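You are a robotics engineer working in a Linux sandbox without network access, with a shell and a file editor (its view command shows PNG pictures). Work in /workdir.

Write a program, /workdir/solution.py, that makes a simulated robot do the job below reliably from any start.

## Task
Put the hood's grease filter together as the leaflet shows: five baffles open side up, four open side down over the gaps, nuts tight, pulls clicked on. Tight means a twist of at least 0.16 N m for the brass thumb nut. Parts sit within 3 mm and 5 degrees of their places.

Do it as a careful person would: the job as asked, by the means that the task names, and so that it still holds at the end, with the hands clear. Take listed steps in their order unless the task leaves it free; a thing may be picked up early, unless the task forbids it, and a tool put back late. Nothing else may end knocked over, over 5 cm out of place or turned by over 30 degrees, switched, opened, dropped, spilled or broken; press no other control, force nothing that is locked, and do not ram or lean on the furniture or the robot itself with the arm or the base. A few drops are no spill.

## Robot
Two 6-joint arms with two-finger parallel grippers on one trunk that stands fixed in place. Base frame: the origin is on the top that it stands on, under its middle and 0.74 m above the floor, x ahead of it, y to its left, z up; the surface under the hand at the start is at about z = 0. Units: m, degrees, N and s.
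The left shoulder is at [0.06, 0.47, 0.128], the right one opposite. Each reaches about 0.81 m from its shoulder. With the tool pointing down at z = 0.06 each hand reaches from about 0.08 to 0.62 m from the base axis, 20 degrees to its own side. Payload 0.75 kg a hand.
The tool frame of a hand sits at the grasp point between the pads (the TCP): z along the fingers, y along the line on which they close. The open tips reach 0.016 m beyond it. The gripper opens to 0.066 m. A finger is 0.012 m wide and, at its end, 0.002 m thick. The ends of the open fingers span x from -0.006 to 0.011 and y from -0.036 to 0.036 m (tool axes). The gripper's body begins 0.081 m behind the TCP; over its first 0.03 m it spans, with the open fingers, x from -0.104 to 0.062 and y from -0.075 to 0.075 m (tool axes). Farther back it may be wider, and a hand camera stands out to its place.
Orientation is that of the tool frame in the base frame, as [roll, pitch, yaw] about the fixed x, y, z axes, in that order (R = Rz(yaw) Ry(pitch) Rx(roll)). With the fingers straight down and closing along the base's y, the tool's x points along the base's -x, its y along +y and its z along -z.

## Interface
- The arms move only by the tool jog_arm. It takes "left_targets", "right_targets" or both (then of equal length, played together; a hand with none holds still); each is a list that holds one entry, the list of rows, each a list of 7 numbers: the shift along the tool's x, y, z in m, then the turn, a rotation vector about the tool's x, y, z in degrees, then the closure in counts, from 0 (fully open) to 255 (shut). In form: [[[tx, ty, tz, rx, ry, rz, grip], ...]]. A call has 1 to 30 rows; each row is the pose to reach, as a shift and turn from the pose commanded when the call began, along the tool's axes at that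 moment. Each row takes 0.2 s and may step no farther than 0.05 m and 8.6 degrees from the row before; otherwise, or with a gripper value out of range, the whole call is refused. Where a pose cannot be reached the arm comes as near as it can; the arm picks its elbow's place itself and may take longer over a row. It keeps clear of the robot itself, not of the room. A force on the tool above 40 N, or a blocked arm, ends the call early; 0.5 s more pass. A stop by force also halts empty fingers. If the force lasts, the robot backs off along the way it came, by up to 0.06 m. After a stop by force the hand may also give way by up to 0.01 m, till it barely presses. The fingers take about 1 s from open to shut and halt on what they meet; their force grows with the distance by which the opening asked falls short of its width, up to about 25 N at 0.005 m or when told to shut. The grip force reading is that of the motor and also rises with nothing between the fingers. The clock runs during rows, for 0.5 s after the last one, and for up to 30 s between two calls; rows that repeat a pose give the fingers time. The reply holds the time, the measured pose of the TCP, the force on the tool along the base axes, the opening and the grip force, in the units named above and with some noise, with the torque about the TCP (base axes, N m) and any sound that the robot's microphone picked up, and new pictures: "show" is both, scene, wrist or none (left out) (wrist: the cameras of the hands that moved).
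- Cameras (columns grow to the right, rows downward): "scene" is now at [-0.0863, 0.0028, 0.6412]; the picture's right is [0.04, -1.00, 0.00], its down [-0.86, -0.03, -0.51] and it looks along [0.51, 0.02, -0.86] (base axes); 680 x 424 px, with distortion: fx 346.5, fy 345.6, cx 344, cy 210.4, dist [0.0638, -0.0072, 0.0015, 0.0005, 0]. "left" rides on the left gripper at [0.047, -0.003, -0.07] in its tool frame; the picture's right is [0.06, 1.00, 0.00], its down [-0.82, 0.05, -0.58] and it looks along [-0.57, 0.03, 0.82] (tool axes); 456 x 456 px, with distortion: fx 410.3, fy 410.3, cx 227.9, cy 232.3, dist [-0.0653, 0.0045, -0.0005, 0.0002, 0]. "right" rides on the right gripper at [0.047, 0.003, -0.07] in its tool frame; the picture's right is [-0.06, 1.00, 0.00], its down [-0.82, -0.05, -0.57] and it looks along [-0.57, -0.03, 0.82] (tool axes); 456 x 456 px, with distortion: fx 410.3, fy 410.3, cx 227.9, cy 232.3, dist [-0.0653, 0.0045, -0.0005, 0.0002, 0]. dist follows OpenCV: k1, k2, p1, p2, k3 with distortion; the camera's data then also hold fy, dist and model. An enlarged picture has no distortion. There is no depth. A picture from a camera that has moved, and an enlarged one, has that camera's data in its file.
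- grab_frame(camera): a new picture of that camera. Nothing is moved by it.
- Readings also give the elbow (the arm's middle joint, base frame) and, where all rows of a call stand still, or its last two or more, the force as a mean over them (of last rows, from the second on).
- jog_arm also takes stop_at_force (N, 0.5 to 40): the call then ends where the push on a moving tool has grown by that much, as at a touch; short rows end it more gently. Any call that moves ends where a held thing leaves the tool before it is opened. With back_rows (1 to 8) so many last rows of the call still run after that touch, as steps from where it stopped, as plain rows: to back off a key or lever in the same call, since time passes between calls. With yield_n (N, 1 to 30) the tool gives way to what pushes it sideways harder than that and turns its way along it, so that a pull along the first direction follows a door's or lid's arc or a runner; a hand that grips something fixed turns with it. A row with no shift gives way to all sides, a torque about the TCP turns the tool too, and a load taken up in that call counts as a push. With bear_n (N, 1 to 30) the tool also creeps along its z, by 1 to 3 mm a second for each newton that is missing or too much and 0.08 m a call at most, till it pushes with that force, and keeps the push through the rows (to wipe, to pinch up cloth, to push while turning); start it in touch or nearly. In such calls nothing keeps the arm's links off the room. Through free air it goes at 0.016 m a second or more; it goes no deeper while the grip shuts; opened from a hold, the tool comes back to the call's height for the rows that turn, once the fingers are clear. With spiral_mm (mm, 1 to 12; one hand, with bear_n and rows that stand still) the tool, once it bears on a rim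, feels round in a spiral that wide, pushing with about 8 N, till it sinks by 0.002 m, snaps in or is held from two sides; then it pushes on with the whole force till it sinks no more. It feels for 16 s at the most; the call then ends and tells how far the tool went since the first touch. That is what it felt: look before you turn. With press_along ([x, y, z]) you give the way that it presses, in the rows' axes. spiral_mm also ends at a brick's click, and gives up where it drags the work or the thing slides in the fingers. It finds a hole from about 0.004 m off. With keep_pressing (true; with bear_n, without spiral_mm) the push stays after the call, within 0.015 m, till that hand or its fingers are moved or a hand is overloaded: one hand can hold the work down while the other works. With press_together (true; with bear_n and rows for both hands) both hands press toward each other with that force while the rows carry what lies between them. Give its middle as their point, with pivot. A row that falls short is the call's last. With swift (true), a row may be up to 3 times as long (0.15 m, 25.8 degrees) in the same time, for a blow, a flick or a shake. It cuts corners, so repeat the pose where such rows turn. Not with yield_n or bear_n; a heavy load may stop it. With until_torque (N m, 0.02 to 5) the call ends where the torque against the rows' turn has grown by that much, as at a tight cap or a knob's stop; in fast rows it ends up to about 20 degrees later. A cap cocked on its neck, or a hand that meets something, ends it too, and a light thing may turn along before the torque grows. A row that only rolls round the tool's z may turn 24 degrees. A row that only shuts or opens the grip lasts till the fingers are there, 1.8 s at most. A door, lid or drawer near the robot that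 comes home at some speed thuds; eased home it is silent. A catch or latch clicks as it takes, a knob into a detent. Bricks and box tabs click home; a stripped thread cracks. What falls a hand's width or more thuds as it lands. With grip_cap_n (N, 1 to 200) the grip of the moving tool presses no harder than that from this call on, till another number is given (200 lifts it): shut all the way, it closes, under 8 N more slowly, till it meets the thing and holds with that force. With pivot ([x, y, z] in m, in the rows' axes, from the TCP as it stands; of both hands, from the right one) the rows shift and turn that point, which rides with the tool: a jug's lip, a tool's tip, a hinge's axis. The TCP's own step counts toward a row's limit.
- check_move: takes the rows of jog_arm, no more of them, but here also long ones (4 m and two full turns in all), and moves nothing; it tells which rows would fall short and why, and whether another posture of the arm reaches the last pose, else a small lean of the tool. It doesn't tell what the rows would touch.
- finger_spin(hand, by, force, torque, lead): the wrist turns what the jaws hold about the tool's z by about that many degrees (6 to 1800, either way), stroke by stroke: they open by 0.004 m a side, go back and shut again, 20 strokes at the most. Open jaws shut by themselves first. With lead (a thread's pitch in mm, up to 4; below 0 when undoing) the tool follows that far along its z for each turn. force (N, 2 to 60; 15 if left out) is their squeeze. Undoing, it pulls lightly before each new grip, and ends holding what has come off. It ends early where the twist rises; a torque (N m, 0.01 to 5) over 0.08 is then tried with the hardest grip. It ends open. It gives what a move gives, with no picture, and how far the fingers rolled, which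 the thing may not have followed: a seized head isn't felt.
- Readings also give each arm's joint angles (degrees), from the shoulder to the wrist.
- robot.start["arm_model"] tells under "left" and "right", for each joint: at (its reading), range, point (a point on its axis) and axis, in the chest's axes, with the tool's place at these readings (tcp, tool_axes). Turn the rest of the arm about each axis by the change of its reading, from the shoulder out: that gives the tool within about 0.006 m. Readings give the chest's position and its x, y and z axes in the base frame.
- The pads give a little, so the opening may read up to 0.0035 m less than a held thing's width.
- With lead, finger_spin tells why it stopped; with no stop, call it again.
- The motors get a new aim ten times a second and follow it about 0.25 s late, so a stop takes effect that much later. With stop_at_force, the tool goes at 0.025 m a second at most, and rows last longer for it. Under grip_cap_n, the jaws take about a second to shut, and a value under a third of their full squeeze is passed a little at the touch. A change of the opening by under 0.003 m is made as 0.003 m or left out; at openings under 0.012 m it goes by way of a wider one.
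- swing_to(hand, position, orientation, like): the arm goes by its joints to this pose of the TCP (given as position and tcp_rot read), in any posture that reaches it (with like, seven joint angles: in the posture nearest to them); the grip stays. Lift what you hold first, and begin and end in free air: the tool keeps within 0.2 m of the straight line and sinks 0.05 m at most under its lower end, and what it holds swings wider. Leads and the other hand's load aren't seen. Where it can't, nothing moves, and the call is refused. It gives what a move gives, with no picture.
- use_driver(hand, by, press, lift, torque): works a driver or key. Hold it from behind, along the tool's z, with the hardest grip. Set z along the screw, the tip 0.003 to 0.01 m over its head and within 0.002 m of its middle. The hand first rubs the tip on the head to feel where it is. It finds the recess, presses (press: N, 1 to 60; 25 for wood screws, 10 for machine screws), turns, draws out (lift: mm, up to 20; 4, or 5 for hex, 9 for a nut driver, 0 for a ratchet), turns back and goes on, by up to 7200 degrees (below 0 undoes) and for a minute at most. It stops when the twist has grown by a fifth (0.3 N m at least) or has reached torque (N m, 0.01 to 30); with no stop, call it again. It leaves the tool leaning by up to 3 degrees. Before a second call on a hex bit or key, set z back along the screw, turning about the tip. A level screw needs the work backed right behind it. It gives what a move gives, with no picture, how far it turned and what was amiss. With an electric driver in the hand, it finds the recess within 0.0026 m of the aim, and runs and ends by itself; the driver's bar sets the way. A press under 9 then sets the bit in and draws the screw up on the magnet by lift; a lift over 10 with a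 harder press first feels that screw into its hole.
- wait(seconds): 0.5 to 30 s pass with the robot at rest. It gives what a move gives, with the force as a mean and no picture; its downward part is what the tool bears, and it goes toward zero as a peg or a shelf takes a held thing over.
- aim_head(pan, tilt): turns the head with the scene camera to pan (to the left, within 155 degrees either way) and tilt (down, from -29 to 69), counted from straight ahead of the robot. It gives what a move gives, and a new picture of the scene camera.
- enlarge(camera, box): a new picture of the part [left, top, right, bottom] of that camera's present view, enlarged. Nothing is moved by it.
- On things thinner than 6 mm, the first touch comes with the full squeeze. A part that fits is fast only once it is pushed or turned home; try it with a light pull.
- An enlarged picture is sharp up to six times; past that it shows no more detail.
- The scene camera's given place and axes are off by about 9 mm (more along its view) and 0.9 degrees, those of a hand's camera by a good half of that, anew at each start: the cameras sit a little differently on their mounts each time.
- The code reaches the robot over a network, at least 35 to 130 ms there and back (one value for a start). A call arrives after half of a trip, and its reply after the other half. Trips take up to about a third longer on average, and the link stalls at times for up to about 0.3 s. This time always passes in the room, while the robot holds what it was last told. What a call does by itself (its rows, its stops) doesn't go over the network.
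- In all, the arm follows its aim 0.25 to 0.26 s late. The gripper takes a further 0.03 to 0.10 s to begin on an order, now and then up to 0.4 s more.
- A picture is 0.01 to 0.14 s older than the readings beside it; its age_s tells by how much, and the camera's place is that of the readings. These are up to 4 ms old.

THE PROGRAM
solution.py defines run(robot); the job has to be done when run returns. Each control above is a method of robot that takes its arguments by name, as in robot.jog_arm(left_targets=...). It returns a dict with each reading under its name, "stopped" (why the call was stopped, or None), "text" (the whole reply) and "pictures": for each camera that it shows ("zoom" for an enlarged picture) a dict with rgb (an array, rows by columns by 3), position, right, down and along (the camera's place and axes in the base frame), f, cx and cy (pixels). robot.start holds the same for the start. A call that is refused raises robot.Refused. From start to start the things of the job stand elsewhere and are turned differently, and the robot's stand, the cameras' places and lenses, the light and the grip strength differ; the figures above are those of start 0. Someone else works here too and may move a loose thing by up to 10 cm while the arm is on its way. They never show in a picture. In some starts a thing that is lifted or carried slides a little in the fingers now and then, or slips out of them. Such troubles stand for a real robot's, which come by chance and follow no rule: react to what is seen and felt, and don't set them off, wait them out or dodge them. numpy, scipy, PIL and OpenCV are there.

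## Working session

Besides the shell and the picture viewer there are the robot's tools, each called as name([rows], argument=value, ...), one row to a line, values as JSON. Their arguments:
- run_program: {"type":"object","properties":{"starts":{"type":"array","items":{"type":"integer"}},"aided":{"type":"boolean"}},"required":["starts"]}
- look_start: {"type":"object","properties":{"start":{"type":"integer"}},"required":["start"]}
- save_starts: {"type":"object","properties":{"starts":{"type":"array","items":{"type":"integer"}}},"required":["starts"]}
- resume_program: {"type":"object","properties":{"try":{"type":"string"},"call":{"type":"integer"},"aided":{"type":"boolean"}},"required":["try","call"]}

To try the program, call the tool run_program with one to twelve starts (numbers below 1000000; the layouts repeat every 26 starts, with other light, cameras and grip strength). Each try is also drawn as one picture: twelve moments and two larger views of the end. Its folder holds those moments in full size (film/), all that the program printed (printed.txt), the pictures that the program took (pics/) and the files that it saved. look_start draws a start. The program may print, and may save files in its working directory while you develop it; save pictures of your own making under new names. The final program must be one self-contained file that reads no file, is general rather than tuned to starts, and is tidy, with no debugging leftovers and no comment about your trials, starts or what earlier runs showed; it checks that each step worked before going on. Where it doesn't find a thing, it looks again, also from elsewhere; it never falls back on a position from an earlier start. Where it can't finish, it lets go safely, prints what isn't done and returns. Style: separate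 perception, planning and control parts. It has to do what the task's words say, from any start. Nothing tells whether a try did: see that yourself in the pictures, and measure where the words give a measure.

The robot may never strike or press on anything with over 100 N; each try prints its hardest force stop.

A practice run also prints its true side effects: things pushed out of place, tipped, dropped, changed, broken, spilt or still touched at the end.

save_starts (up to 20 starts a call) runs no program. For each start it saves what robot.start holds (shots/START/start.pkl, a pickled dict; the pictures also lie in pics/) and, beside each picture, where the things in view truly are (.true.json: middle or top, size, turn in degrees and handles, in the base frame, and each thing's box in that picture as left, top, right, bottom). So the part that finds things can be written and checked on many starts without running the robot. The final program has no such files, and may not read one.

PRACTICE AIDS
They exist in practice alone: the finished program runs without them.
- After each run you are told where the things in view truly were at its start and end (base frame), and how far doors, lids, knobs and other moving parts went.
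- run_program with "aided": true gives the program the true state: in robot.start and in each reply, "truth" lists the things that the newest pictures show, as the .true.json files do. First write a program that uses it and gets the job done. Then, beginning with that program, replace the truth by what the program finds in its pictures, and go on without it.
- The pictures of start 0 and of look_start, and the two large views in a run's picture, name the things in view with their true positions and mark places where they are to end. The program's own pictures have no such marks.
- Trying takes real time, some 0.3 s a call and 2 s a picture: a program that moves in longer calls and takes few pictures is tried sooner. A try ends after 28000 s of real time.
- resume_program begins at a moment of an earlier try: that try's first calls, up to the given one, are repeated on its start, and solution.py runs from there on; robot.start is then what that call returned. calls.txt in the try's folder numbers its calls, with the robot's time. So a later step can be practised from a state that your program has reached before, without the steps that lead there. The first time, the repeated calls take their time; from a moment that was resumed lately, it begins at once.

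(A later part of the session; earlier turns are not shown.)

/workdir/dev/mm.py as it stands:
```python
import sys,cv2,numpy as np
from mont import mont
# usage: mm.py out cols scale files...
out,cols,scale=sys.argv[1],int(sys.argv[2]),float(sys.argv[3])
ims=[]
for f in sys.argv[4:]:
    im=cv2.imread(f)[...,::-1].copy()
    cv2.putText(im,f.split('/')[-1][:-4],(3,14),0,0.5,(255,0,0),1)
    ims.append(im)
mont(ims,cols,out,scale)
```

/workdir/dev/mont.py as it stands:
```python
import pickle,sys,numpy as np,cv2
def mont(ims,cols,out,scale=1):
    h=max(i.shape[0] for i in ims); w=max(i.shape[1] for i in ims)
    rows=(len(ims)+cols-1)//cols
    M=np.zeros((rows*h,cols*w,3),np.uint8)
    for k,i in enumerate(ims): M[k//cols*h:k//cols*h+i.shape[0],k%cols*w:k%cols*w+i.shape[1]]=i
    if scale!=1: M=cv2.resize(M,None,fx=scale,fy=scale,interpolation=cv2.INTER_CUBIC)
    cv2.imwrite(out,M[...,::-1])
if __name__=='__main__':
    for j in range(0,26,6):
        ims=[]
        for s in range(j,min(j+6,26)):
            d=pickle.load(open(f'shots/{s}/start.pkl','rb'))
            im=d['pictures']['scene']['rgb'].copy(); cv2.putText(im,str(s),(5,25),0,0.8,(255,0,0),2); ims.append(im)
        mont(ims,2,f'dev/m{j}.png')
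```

```bash
cd /workdir/dev; python3 mm.py a.png 3 1 ../runs/025_start0/fits/0086.jpg ../runs/025_start0/fits/0088.jpg ../runs/025_start0/fits/0092.jpg ../runs/025_start0/fits/0097H.jpg; grep -n -E "PICK|SETBACK" ../runs/025_start30/log.txt | cut -c1-150; awk '/PICK lower/{n++} n==1' ../runs/025_start30/log.txt | head -24 | cut -c1-170
```

```text
107:[79 106s] PICK lower baffle [0. 0.] left (269 296 16.0 yaw -0.3 tilt 0.0) grip [ 4. -0. 12. -0. -0. -0.] 1.0s
255:[144 190s] SETBACK the lower baffle doesn't go into its seat
373:[189 234s] SETBACK the lower baffle doesn't go into its seat
485:[232 277s] SETBACK the lower baffle doesn't go into its seat
597:[275 319s] SETBACK the lower baffle doesn't go into its seat
[79 106s] PICK lower baffle [0. 0.] left (269 296 16.0 yaw -0.3 tilt 0.0) grip [ 4. -0. 12. -0. -0. -0.] 1.0s
[83 117s]   try baffle (269 296 16.0 yaw -0.3 tilt 0.0)
[83 117s]     ok w baffle 0.74 ext 87 u 1.9 [ 1.1 -2.1  3.9 -0.1 -0.1  0.5] of 0.74/29 0.92/19 (#0)
[84 119s]   slid l 57 [-0.1  1.6  1.1  0.  -0.1  0.3] [ 0. -0.  2.]
[85 119s]     ok w baffle 0.74 ext 95 u 1.7 [-0.8  3.2  0.2 -1.4 -0.4 -0.3] of 0.60/8 0.74/32 (#1)
[85 119s]   dq l [ 0.23 -0.34  0.22  0.08  0.06 -0.15] bias [0. 0. 0. 0. 0. 0.]
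[86 121s]   slid l 28 [ 0.3 -1.6 -0.1 -0.2 -0.1  0. ] [-0. -2.  2.]
[87 122s]   open l 0 -> 31.5 [ 2. -1.  7.] [-0.4 -1.  -1.5 -0.1  0.1 -0. ]
[88 124s]   slid l 103 [ 1.2 -2.6 -2.2  0.2  0.2  0. ] [ 0. -0. -4.]
[89 124s]     NO w frame 0.00 ext 0 u 0.0 [0. 0. 0. 0. 0. 0.] of 0.00/-0 (#0)
[89 124s]     ok w baffle 0.59 ext 91 u 1.2 [-0.   0.3 -0.9  0.   0.   0.3] of 0.59/18 0.58/18 (#0)
[89 124s]   TRUTH baffle err [-45.8  -1.3  -1.8] frame err [ 0.9  0.8 -0. ] foot/top err [-2.2 -1.5] true rel [  0. 337.  92.] yaw -90.0 -88.0 tilt 0
[89 124s] CK real 263 cpu 32 open [5, 4, 2, 4, 2]
[89 124s] MOVE seat left (313 -40 11.0 yaw 1.6 tilt 0.0) held [ 4.3 -0.3 12.7 -0.  -0.1 -0.3] 0.2s
[91 127s]     ok w frame 0.66 ext 38 u 0.8 [ 0.1 -0.9  0.5 -0.1 -0.  -0.1] of 0.66/10 (#0)
[91 127s]     ok w baffle 0.59 ext 92 u 0.7 [ 0.2 -0.  -0.2  0.1  0.  -0. ] of 0.59/19 0.66/25 (#0)
[91 127s]   TRUTH baffle err [-43.9  -1.7   0.7] frame err [ 1.1  0.6 -0. ] foot/top err [1.3 0.1] true rel [42.  2. 88.] yaw -89.0 -88.0 tilt 1
[92 129s]   slid l 53 [-0.2 -2.5  0.1 -0.2 -0.1 -0.1] [ 0. -1.  1.]
[94 129s]     ok w frame 0.77 ext 95 u 1.4 [-0.5 -0.6  0.7 -0.  -0.1 -0.1] of 0.77/35 0.77/36 (#0)
[94 129s]     ok w baffle 0.61 ext 92 u 0.4 [-0.   0.  -0.1  0.  -0.   0. ] of 0.61/21 0.62/21 (#0)
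[94 129s]     ok H frame 0.91 ext 248 u 0.4 [ 0.1  0.  -0.  -0.   0.  -0. ] of 0.91/131 0.90/126 (#0)
[94 129s]     ok H baffle 0.68 ext 72 u 1.0 [-4.1  0.3 -0.5 -0.1 -0.6 -0.2] of 0.70/9 0.68/21 (#1)
[94 129s]   TRUTH baffle err [-46.7  -0.7  -0.2] frame err [ 1.3  0.4 -0. ] foot/top err [-1.5  0. ] true rel [43. -1. 39.] yaw -88.0 -88.0 tilt 1
[94 129s]   dq l [-0.1   0.49 -0.94 -0.03  0.24  0.04] bias [ 0.14 -0.21  0.13  0.05  0.04 -0.09]
```

View /workdir/dev/a.png

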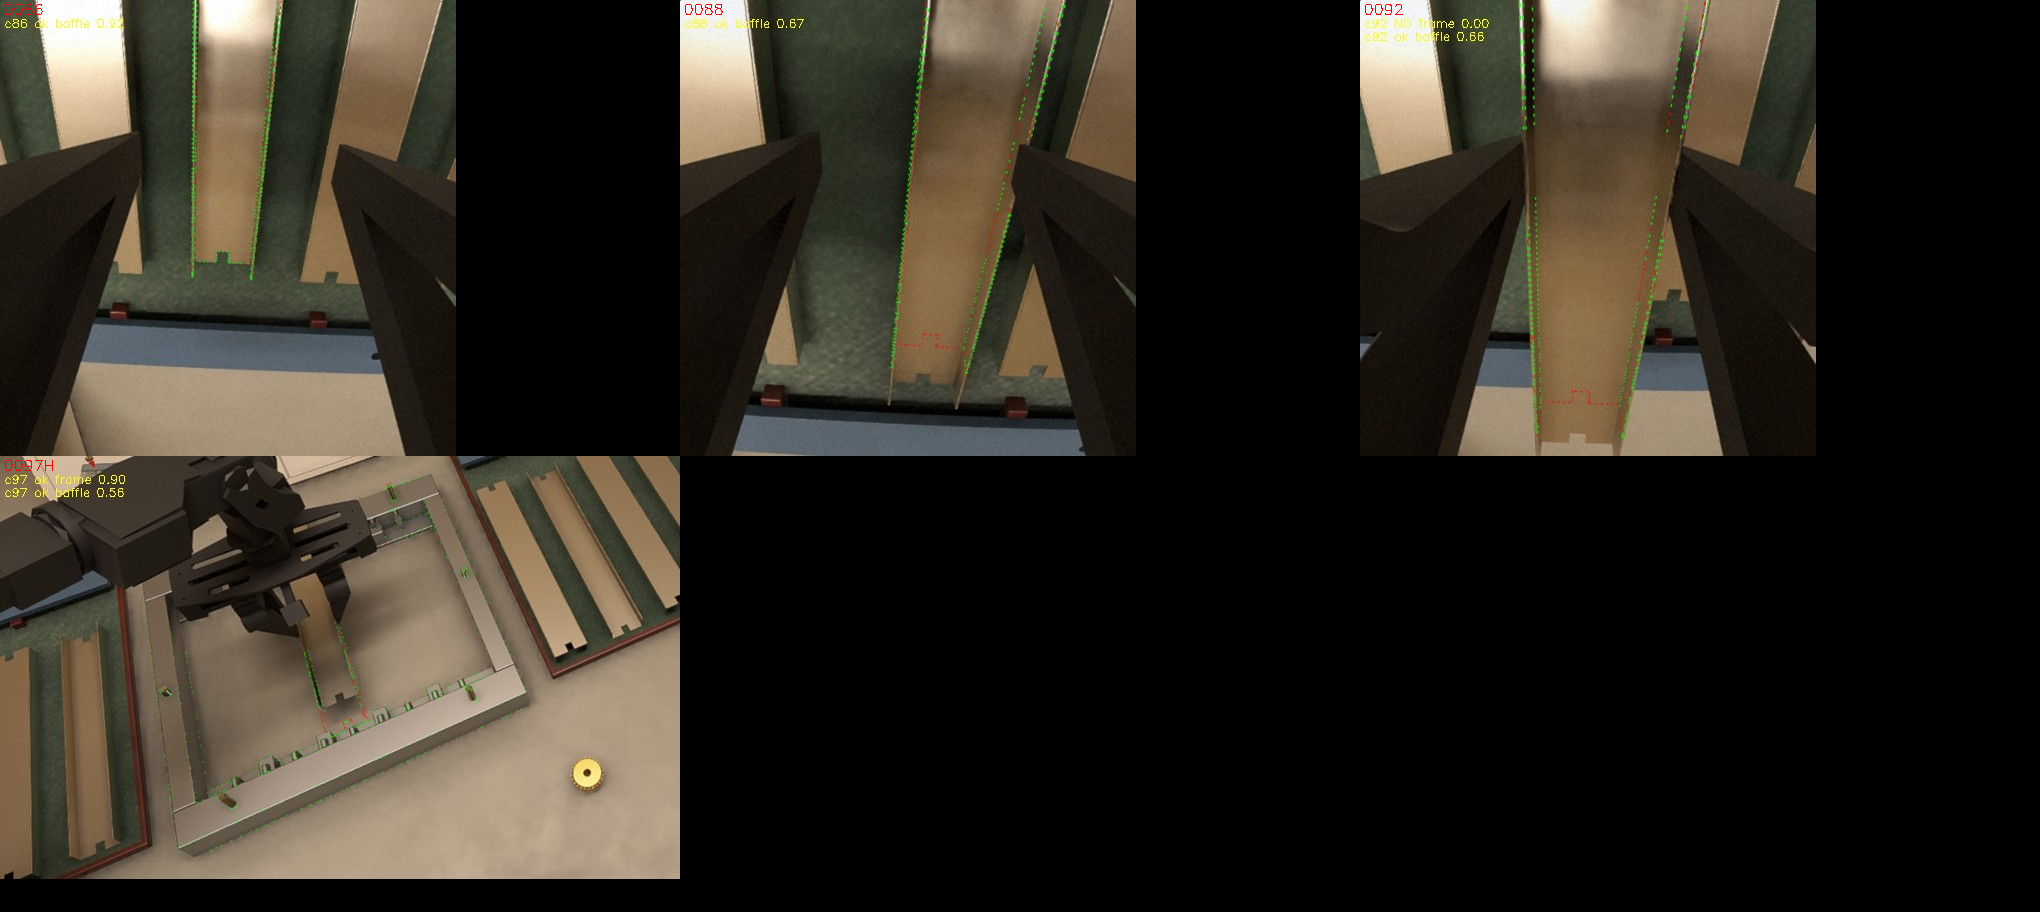

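```bash
cd /workdir; cat > dev/ctx.sh <<'E'
#!/bin/bash
# ctx.sh RUN from to [filter-out regex]
awk -v a=$2 -v b=$3 '{n=substr($1,2)+0} n>=a && n<=b' /workdir/runs/$1/log.txt | grep -v -E "${4:-xxxx}" | sed -E 's/ +/ /g; s/\[ /[/g; s/ \]/]/g; s/frame err \[[^]]*\] foot.top err \[[^]]*\] //' | cut -c1-${5:-150}
E
chmod +x dev/ctx.sh; for s in 27 28 35 36 37 38; do echo == $s; grep -E "SETBACK|STOPPED" runs/025_start$s/log.txt | cut -c1-140; done; dev/ctx.sh 025_start27 80 112 "dq|TRUTH"
```

```text
== 27
[259 365s] SETBACK the baffle doesn't show between the fingers
[316 441s] STOPPED jog_arm stopped in row 5 (right hand): the force on the tool passed its limit at 45 N (the readings are from after the st
[316 441s] SETBACK the right arm stopped: stopped in row 5 (right hand): the force on the tool passed its limit at 45 N (the readings are fr
[320 446s] SETBACK the baffle isn't where it was
[461 622s] SETBACK the thumb nut isn't where it was
== 28
[384 505s] STOPPED jog_arm stopped in row 16 (right hand): the held thing left the tool; the commanded pose is now the measured one
[384 505s] SETBACK the right arm stopped: stopped in row 16 (right hand): the held thing left the tool; the commanded pose is now the measur
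[447 586s] SETBACK the clamp bar doesn't go into its seat
[504 660s] STOPPED jog_arm stopped in row 10 (right hand): the torque grew by the amount asked; the commanded pose is now the measured one
[543 737s] STOPPED jog_arm stopped in row 12 (right hand): the torque grew by the amount asked; the commanded pose is now the measured one
[587 787s] STOPPED jog_arm stopped in row 5 (right hand): the torque grew by the amount asked; the commanded pose is now the measured one
[591 792s] STOPPED jog_arm stopped in row 5 (right hand): the force on the tool passed its limit at 40 N (the readings are from after the st
[591 792s] SETBACK the right arm stopped: stopped in row 5 (right hand): the force on the tool passed its limit at 40 N (the readings are fr
[593 795s] STOPPED swing_to stopped (right hand): the force on the tool passed its limit at 40 N (the readings are from after the stop); the
[600 803s] SETBACK the thumb nut isn't on its stud
== 35
[468 642s] STOPPED jog_arm stopped in row 12 (right hand): the torque grew by the amount asked; the commanded pose is now the measured one
[483 663s] STOPPED jog_arm stopped in row 4 (right hand): the torque grew by the amount asked; the commanded pose is now the measured one
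[504 695s] STOPPED jog_arm stopped in row 4 (right hand): the torque grew by the amount asked; the commanded pose is now the measured one
[523 730s] STOPPED jog_arm stopped in row 12 (right hand): the torque grew by the amount asked; the commanded pose is now the measured one
[567 796s] STOPPED jog_arm stopped in row 9 (right hand): the torque grew by the amount asked; the commanded pose is now the measured one
[606 870s] STOPPED jog_arm stopped in row 3 (right hand): the torque grew by the amount asked; the commanded pose is now the measured one
[618 886s] SETBACK the thumb nut isn't where it was
[640 912s] SETBACK the right arm stopped: out of reach
[645 920s] SETBACK the right arm stopped: out of reach
[652 929s] SETBACK the right arm stopped: out of reach
== 36
[36 36s] SETBACK the frame doesn't show
[211 258s] SETBACK the lower baffle doesn't go into its seat
[256 304s] SETBACK the lower baffle doesn't go into its seat
[301 352s] SETBACK the lower baffle doesn't go into its seat
== 37
[162 215s] SETBACK the baffle isn't where it was
[412 525s] SETBACK the clamp bar doesn't go into its seat
[447 559s] SETBACK the clamp bar doesn't go into its seat
[482 593s] SETBACK the clamp bar doesn't go into its seat
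== 38
[454 579s] STOPPED jog_arm stopped in row 4 (right hand): the torque grew by the amount asked; the commanded pose is now the measured one
[497 661s] STOPPED jog_arm stopped in row 7 (right hand): the torque grew by the amount asked; the commanded pose is now the measured one
[542 718s] STOPPED jog_arm stopped in row 3 (right hand): the torque grew by the amount asked; the commanded pose is now the measured one
[566 757s] SETBACK the thumb nut isn't on its stud
[612 814s] SETBACK the thumb nut doesn't go into its seat
[662 883s] STOPPED jog_arm stopped in row 4 (left hand): the force on the tool passed its limit at 40 N (the readings are from after the sto
[662 883s] SETBACK the left arm stopped: stopped in row 4 (left hand): the force on the tool passed its limit at 40 N (the readings are from
[665 887s] STOPPED jog_arm stopped in row 3 (left hand): the force on the tool passed its limit at 40 N (the readings are from after the sto
[665 887s] SETBACK the left arm stopped: stopped in row 3 (left hand): the force on the tool passed its limit at 40 N (the readings are from
[80 121s] try baffle (315 -386 16.0 yaw -0.3 tilt 0.0)
[80 121s] ok w baffle 0.75 ext 89 u 0.9 [-0.7 1.4 0.7 0.1 -0.1 -0.1] of 0.75/33 0.95/23 (#0)
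[81 123s] slid r 57 [0.6 -0.3 1.3 0.1 -0.3 0.] [-1. -0. 2.]
[82 123s] ok w baffle 0.63 ext 96 u 1.1 [-0. 0.2 -0.6 0. 0.1 -0.1] of 0.63/23 0.61/22 (#0)
[83 124s] slid r 29 [0.4 -0.1 1.3 0. -0.2 0.1] [1. 0. 2.]
[84 126s] open r 0 -> 31.1 [-2. -1. 3.] [-0.2 0.4 0.6 0.1 -0.1 0.]
[85 128s] slid r 106 [0. 0.4 0.5 0.1 0.2 -0.] [0. 1. -5.]
[86 128s] ok w frame 0.76 ext 4 u 0.9 [-0.2 -1. -0.7 -0.1 0. -0.] of 0.76/1 (#0)
[86 128s] ok w baffle 0.61 ext 87 u 0.5 [0.1 -0.1 -0.1 -0.1 -0.2 -0.2] of 0.61/20 0.62/21 (#0)
[86 128s] CK real 265 cpu 32 open [5, 4, 2, 4, 2]
[86 128s] MOVE seat right (329 -87 11.0 yaw -1.0 tilt 0.1) held [4.3 0.1 13.4 0.1 -0.1 0.1] 0.3s
[88 131s] ok w frame 0.83 ext 33 u 1.1 [-0.9 0.7 0.3 0.1 0.1 -0.1] of 0.83/14 (#0)
[88 131s] ok w baffle 0.60 ext 85 u 0.9 [0.2 0. -0.1 -0.1 -0. 0.] of 0.60/18 0.60/18 (#0)
[89 133s] slid r 54 [0.8 0.7 1. 0. -0.1 0.1] [1. 1. 1.]
[91 133s] ok w frame 0.80 ext 93 u 1.0 [-0.3 -0.1 0.2 -0.1 -0.1 0.1] of 0.80/38 0.82/39 (#0)
[91 133s] ok w baffle 0.62 ext 85 u 0.4 [0. -0. -0. -0.1 -0. 0.] of 0.62/21 0.61/20 (#0)
[91 133s] ok H frame 0.91 ext 255 u 0.5 [-0. -0.1 0. -0. 0. -0.] of 0.91/135 0.91/137 (#0)
[91 133s] ok H baffle 0.85 ext 71 u 2.3 [13.4 -0. 1.1 -0.3 0.8 -0.] of 0.64/17 0.85/29 (#1)
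[91 133s] misfit 14.7 3.4 [14.7 0.5 2.1 -0.3 0.7 0.]
[92 135s] slid r 50 [-0.4 0. -1.8 -0. 0.4 -0.] [5. 6. -2.]
[93 135s] ok w frame 0.77 ext 104 u 0.7 [-0.2 -0.2 0.1 -0.1 0. -0.] of 0.77/40 0.78/41 (#0)
[93 135s] ok w baffle 0.82 ext 84 u 0.9 [2.2 0.1 -1. -0.1 -1.7 0.1] of 0.82/37 0.80/35 (#0)
[93 135s] misfit 1.8 -0.5 [1.8 -0.2 -2.9 -0.1 -1.3 0.1]
[94 137s] slid r 54 [-0.2 0.3 0.5 0. -0. 0.1] [-2. -3. -2.]
[95 137s] ok w frame 0.87 ext 103 u 0.7 [-0.1 0.1 -0.1 -0. -0. 0.] of 0.87/50 0.88/51 (#0)
[95 137s] ok w baffle 0.82 ext 81 u 0.2 [0.1 0. -0. -0. -0. -0.] of 0.82/36 0.80/35 (#0)
[95 137s] misfit 0.5 0.7 [-0.2 0.5 0.7 0. 0. 0.]
[96 139s] slid r 42 [-0.1 0.5 1.5 0.2 -0. 0.1] [-1. 1. 4.]
[97 139s] ok w frame 0.88 ext 73 u 0.5 [0. 0.1 0.1 0. -0. 0.] of 0.88/36 0.88/36 (#0)
[97 139s] ok w baffle 0.78 ext 85 u 0.6 [0.9 0. -0.7 -0. 2.8 0.1] of 0.57/15 0.78/34 (#1)
[97 139s] misfit 1.0 6.0 [0.8 0.3 1. 0.2 2.7 0.2]
[98 144s] slid r 42 [1.3 -0.3 1. 0.2 -0.4 -0.2] [-2. -4. -2.]
[99 144s] ok w frame 0.86 ext 123 u 0.5 [-0.2 0. 0. -0. 0. 0.] of 0.86/59 0.85/58 (#0)
[99 144s] ok w baffle 0.74 ext 76 u 0.9 [1.1 0. -0. -0.1 0.3 0.] of 0.74/27 0.77/34 (#0)
[99 144s] misfit 2.7 1.4 [2.6 -0.4 1.1 0.1 -0.2 -0.2]
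[100 146s] slid r 26 [2.5 -0.4 2.4 0.2 -0.2 -0.2] [1. 1. 2.]
[101 146s] ok w frame 0.88 ext 50 u 0.8 [0.1 -0.1 0.2 -0. -0. -0.] of 0.88/24 0.88/25 (#0)
[101 146s] ok w baffle 0.81 ext 73 u 0.5 [0.5 0. -0. -0. 0.1 -0.] of 0.81/31 0.79/28 (#0)
[101 146s] misfit 3.2 2.5 [3.1 -0.4 2.2 0.3 -0.2 -0.1]
[101 146s] misfit 3.2 2.5 [3.1 -0.4 2.2 0.3 -0.2 -0.1]
[102 149s] open r 40 -> 40.0 [-1. -2. 0.] [2.5 -0.6 2. 0.2 -0.2 -0.1]
[103 150s] slid r 105 [0. -0.3 -0.1 -0.2 0.1 -0.2] [1. 1. -3.]
[105 150s] ok w frame 0.82 ext 217 u 1.7 [-1.1 -0. 0.5 0. 0.1 -0.1] of 0.82/93 0.80/89 (#0)
[105 150s] ok w baffle 0.76 ext 94 u 1.1 [0.4 -0.1 0.1 0. -0.2 -0.2] of 0.76/35 0.83/41 (#0)
[105 150s] ok H frame 0.89 ext 257 u 0.7 [0.3 -0.1 -0. -0. 0. 0.] of 0.89/132 0.90/136 (#0)
[105 150s] ok H baffle 0.95 ext 45 u 0.4 [0. -0.1 -0. -0. 0. 0.] of 0.95/25 0.93/30 (#0)
[105 150s] misfit 0.6 0.5 [0.4 -0.2 0.2 -0. -0.2 -0.1]
[105 150s] CK real 322 cpu 35 open [4, 4, 2, 4, 2]
[105 150s] PICK lower baffle [0. -48.] right (330 78 16.0 yaw 179.7 tilt 0.0) grip [19. 1.5 11.9 -7. -0. 0.] 1.0s
[108 159s] try baffle (330 78 16.0 yaw 179.7 tilt 0.0)
[108 159s] ok w baffle 0.87 ext 84 u 0.5 [-0.7 0.2 0.6 -0.1 0. -0.1] of 0.87/41 0.79/23 (#0)
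[109 161s] slid r 56 [2.1 0.4 0.6 0.4 -0.1 -0.1] [0. 1. 2.]
[110 161s] ok w baffle 0.85 ext 93 u 1.2 [0.7 -0.1 -1.1 0. -0. 0.] of 0.85/42 0.85/43 (#0)
[111 163s] slid r 30 [-0.3 0.1 1.9 0.3 -0. -0.1] [2. 2. 2.]
[112 164s] open r 0 -> 32.2 [-1. -1. 6.] [-0.3 -0.9 0.8 0. -0. -0.2]
```

```bash
cd /workdir; dev/ctx.sh 025_start27 245 262 "dq"; echo ...;  dev/ctx.sh 025_start27 303 324 "dq|frame 0"; echo ...; dev/ctx.sh 025_start27 455 462 "dq"
```

```text
[245 346s] ok w frame 0.73 ext 151 u 0.9 [0.1 0.2 0.1 0. -0. -0.] of 0.73/52 0.74/54 (#0)
[245 346s] ok w baffle 0.79 ext 85 u 0.3 [0. 0. 0. -0. 0. 0.] of 0.79/35 0.78/34 (#0)
[245 346s] TRUTH baffle err [0.7 -0.5 -1.1] true rel [-3. -97. 40.] yaw -91.0 -91.0 tilt 1
[245 346s] misfit 1.8 -0.9 [-0.4 -1.5 -1.2 0. 0.2 -0.1]
[246 348s] slid r 40 [0.4 0.2 0.4 -0.1 -0. -0.1] [0. 1. 4.]
[247 348s] ok w frame 0.79 ext 136 u 0.6 [-0.1 -0. -0.1 -0. 0. -0.] of 0.79/55 0.80/57 (#0)
[247 348s] ok w baffle 0.82 ext 87 u 0.7 [0.3 0. -0.1 -0.1 3.2 0.1] of 0.58/17 0.82/38 (#1)
[247 348s] TRUTH baffle err [1. -0.8 -0.7] true rel [-2. -95. 28.] yaw -91.0 -91.0 tilt 4
[247 348s] misfit 1.1 6.1 [0.9 0.1 0.2 -0. 3.2 0.]
[248 353s] slid r 41 [1.2 -1.1 1. -0.1 -0.1 0.3] [-1. -1. 1.]
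[249 353s] ok w frame 0.70 ext 149 u 0.5 [0.1 0.1 0.1 0. -0. -0.] of 0.70/48 0.72/50 (#0)
[249 353s] ok w baffle 0.77 ext 87 u 0.4 [-1.5 0. 0.2 -0. 1.3 -0.1] of 0.61/19 0.77/34 (#1)
[249 353s] TRUTH baffle err [-0.3 -0.1 -0.7] true rel [-2. -97. 29.] yaw -91.0 -91.0 tilt 2
[249 353s] misfit 1.6 3.3 [-0.4 -1.1 1.2 -0.1 1.2 0.3]
[250 356s] slid r 23 [0.7 -0.3 1.1 0.3 -0.1 0.2] [0. 0. 4.]
[251 356s] ok w frame 0.72 ext 99 u 0.8 [0.2 0.2 0.2 0. 0. -0.1] of 0.72/33 0.68/31 (#0)
[251 356s] ok w baffle 0.82 ext 90 u 0.6 [3.2 -0. -0.5 -0.1 -0. -0.2] of 0.73/29 0.82/40 (#1)
[251 356s] TRUTH baffle err [2.9 -0.5 -1.] true rel [-1. -96. 11.] yaw -91.0 -91.0 tilt 0
[251 356s] misfit 4.0 0.6 [3.9 -0.5 0.4 0.1 -0.1 0.1]
[251 356s] misfit 4.0 0.6 [3.9 -0.5 0.4 0.1 -0.1 0.1]
[252 358s] open r 40 -> 40.0 [1. 2. -1.] [0.6 1.2 1.1 0.3 -0.3 0.5]
[253 360s] slid r 104 [0.6 0.5 -0.7 0.2 -0. -0.2] [-0. 1. -4.]
[255 360s] ok w frame 0.76 ext 204 u 0.8 [-0.3 -0.3 -0. -0. -0. 0.1] of 0.76/77 0.76/80 (#0)
[255 360s] ok w baffle 0.78 ext 87 u 1.6 [0.5 0.4 0.4 0. -0.2 0.] of 0.78/34 0.77/34 (#0)
[255 360s] ok H frame 0.93 ext 285 u 0.2 [0.3 -0.4 -0. 0. 0. 0.1] of 0.88/139 0.93/156 (#1)
[255 360s] ok H baffle 0.95 ext 60 u 0.6 [0.1 0.1 -0.2 -0. -0. -0.] of 0.95/34 0.96/33 (#0)
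[255 360s] misfit 0.7 0.8 [0.5 0.5 0.3 0. -0.3 0.]
[255 360s] TRUTH baffle err [-0.8 -1. 0.1] true rel [-1. -95. 11.] yaw -91.0 -91.0 tilt 0
[255 360s] CK real 794 cpu 60 open [4, 2, 4, 2]
[255 360s] PICK upper baffle [0. -24.] right (329 -330 16.1 yaw 179.7 tilt 180.0) grip [-4. 0. -12. 0. 180. 0.] 0.7s
[257 363s] try baffle (329 -330 16.1 yaw 179.7 tilt 180.0)
[257 363s] ok w baffle 0.99 ext 40 u 0.2 [0.1 0.5 -0.1 -0. -0. -0.1] of 0.99/25 0.57/16 (#0)
[258 365s] slid r 57 [0.6 0.8 0.5 0.2 -0.1 0.2] [1. 0. 2.]
[259 365s] NO w baffle 0.48 ext 43 u 2.2 [6. 5. 0.3 0. 1. -0.1] of 0.45/1 0.48/1 (#1)
[259 365s] SETBACK the baffle doesn't show between the fingers
[260 366s] slid r 106 [1. 0.5 -0.4 0. 0. -0.2] [1. 1. -3.]
[260 366s] CK real 806 cpu 61 open [4, 2, 4, 2]
[260 366s] PICK upper baffle [0. 72.] left (331 136 16.1 yaw 179.7 tilt 180.0) grip [13.1 -0. -12.5 0. 170. 0.] 0.6s
...
[303 425s] ok w baffle 0.95 ext 21 u 0.3 [0. -0. -0. 0. 0. -0.] of 0.95/12 0.93/12 (#0)
[303 425s] TRUTH baffle err [-1.2 0.2 0.4] true rel [0. -24. 40.] yaw 89.0 -91.0 tilt 180
[303 425s] misfit 0.8 -0.4 [-0.7 0.2 -0.6 -0.1 0.1 -0.1]
[304 427s] slid r 39 [0.5 0.1 -0.3 -0.1 0.2 0.] [1. 0. 1.]
[305 427s] ok w baffle 0.91 ext 21 u 0.2 [0. -0. -0. -0. -0. -0.] of 0.91/11 0.91/11 (#0)
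[305 427s] TRUTH baffle err [-1.4 -0.1 0.6] true rel [1. -24. 27.] yaw 89.0 -91.0 tilt 179
[305 427s] misfit 0.2 0.1 [0.1 -0.2 -0.5 -0.1 0.3 -0.]
[305 427s] misfit 0.2 0.1 [0.1 -0.2 -0.5 -0.1 0.3 -0.]
[306 429s] slid r 29 [0.3 0.6 1.5 0.1 0.2 0.2] [0. 0. 3.]
[307 429s] ok w baffle 0.90 ext 21 u 0.3 [-0. -0. 0. -0. -0. -0.] of 0.90/11 0.91/11 (#0)
[307 429s] TRUTH baffle err [-1.3 -0.7 -0.3] true rel [1. -23. 17.] yaw 89.0 -91.0 tilt 180
[307 429s] misfit 0.8 1.5 [0.1 0.3 1.2 0.1 0.2 0.3]
[307 429s] misfit 0.8 1.5 [0.1 0.3 1.2 0.1 0.2 0.3]
[308 431s] open r 40 -> 40.0 [-2. -2. -1.] [-0.1 0.6 1.4 0.1 0.3 0.2]
[309 433s] slid r 105 [0. -0.4 -0.1 0. 0. -0.1] [-0. 1. -3.]
[311 433s] ok w baffle 0.91 ext 43 u 1.2 [-0.4 0.3 -0.3 -0. -0.2 -0.1] of 0.91/21 0.90/20 (#0)
[311 433s] ok H baffle 0.88 ext 68 u 0.6 [0. 0.1 0.1 0. -0.1 0.] of 0.88/34 0.89/32 (#0)
[311 433s] misfit 0.6 0.6 [0.4 0.3 0.2 -0. -0.2 0.1]
[311 433s] TRUTH baffle err [-1.5 -1. 0.] true rel [1. -23. 17.] yaw 89.0 -91.0 tilt 180
[311 433s] CK real 938 cpu 69 open [2, 2, 4, 2]
[311 433s] PICK upper baffle [0. 24.] right (328 -442 16.1 yaw 179.7 tilt 180.0) grip [-4. 0. -12. -0. 180. -0.] 0.4s
[313 437s] try baffle (328 -442 16.1 yaw 179.7 tilt 180.0)
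[313 437s] ok w baffle 0.99 ext 41 u 0.4 [-0. -0.2 -0.3 0. -0. -0.] of 0.99/25 0.61/19 (#0)
[314 439s] slid r 56 [0.9 -0.4 -0.2 0.1 -0.2 -0.1] [0. 1. 2.]
[315 439s] ok w baffle 0.96 ext 45 u 0.6 [-0.2 0.3 -0.1 0. -0. 0.] of 0.96/26 0.95/26 (#0)
[316 441s] STOPPED jog_arm stopped in row 5 (right hand): the force on the tool passed its limit at 45 N (the readings are from after the stop); the c
[316 441s] TEXT jog_arm ['stops so far: 1, the hardest at 45 N', 'stopped in row 5 (right hand): the force on the tool passed its limit at 45 N (the r
[316 441s] SETBACK the right arm stopped: stopped in row 5 (right hand): the force on the tool passed its limit at 45 N (the readings are from after t
[317 443s] TEXT jog_arm ['stops so far: 1, the hardest at 45 N']
[317 443s] slid r 105 [-0.5 -0.1 0.2 -0. 0.5 -0.] [0. -0. -3.]
[317 443s] CK real 955 cpu 70 open [2, 2, 4, 2]
[317 443s] PICK upper baffle [0. 24.] right (329 -330 16.1 yaw 179.8 tilt 180.0) grip [-4. 0. -12. 0. 180. 0.] 0.4s
[319 446s] TEXT jog_arm ['stops so far: 1, the hardest at 45 N']
[320 446s] try baffle (329 -330 16.1 yaw 179.8 tilt 180.0)
[320 446s] NO w baffle 0.40 ext 90 u 1.5 [-0.9 -6.4 0.1 -0.1 0. -0.1] of 0.34/-4 0.40/0 (#1)
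[320 446s] SETBACK the baffle isn't where it was
[321 448s] TEXT jog_arm ['stops so far: 1, the hardest at 45 N']
[321 448s] slid r 168 [-0.6 0.2 -0.1 -0.2 -0. -0.] [1. 1. -3.]
[321 448s] CK real 962 cpu 70 open [2, 2, 4, 2]
[322 451s] TEXT jog_arm ['stops so far: 1, the hardest at 45 N']
[324 451s] try baffle (347 -402 16.0 yaw 4.0 tilt 0.0)
[324 451s] ok H baffle 0.96 ext 98 u 0.7 [-0.3 -0.1 -0.2 -0. 0. 0.1] of 0.71/42 0.96/56 (#1)
[324 451s] PICK upper baffle [0. 24.] right (327 -442 16.2 yaw 179.7 tilt 180.0) grip [-64. -1.5 -11.9 0. 179.7 -11.] 0.4s
...
[457 612s] TEXT jog_arm ['stops so far: 1, the hardest at 45 N']
[458 612s] try thumb nut (101 -623 6.5 yaw 0.0 tilt 0.0)
[458 612s] ok w nut 0.79 ext 80 u 0.8 [0.5 0. -0.6 0. -0.5 -0.] of 0.79/32 0.42/3 0.85/30 0.73/24 0.73/21 0.77/18 0.83/22 0.75/19 0.75/22 0.80/25 (#0)
[458 612s] PICK thumb nut [121. -100.] right (132 -309 6.3 yaw 60.0 tilt 0.6) grip [4. 0. 13.5 0. -0. 0.] 0.8s
[459 619s] TEXT jog_arm ['stops so far: 1, the hardest at 45 N']
[460 622s] TEXT jog_arm ['stops so far: 1, the hardest at 45 N']
[461 622s] try thumb nut (132 -309 6.3 yaw 60.0 tilt 0.6)
[461 622s] NO w nut 0.70 ext 90 u 1.3 [0.4 -0.3 -1.1 0.3 0.4 -0.] of 0.70/28 0.37/-2 (#0)
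[461 622s] SETBACK the thumb nut isn't where it was
[462 624s] TEXT jog_arm ['stops so far: 1, the hardest at 45 N']
[462 624s] slid r 159 [0.2 0.6 -1. 0.1 -0.1 -0.2] [1. 0. -3.]
[462 624s] CK real 1319 cpu 90 open [4, 2]
[462 624s] HALT
```

```bash
cd /workdir/dev; R=../runs/025_start27/fits; python3 mm.py a.png 4 0.8 $R/0257.jpg $R/0259.jpg $R/0313.jpg $R/0315.jpg $R/0320.jpg $R/0458.jpg $R/0461.jpg $R/0324H.jpg; tail -5 ../runs/025_start27/printed.txt; ls ../runs/025_start27 ../runs/025_start27/film | head -40
```

```text
Trying again: the baffle doesn't show between the fingers.
Trying again: the right arm stopped: stopped in row 5 (right hand): the force on the tool passed its limit at 45 N (the readings are from after the stop); the commanded pose is now the measured one.
Trying again: the baffle isn't where it was.
Trying again: the thumb nut isn't where it was.
../runs/025_start27:
calls.txt
ck
film
film.png
fits
log.txt
pics
printed.txt
solution.py

../runs/025_start27/film:
00_0s.png
01_23s.png
02_62s.png
03_81s.png
04_118s.png
05_157s.png
06_223s.png
07_284s.png
08_397s.png
09_491s.png
10_605s.png
11_624s.png
```

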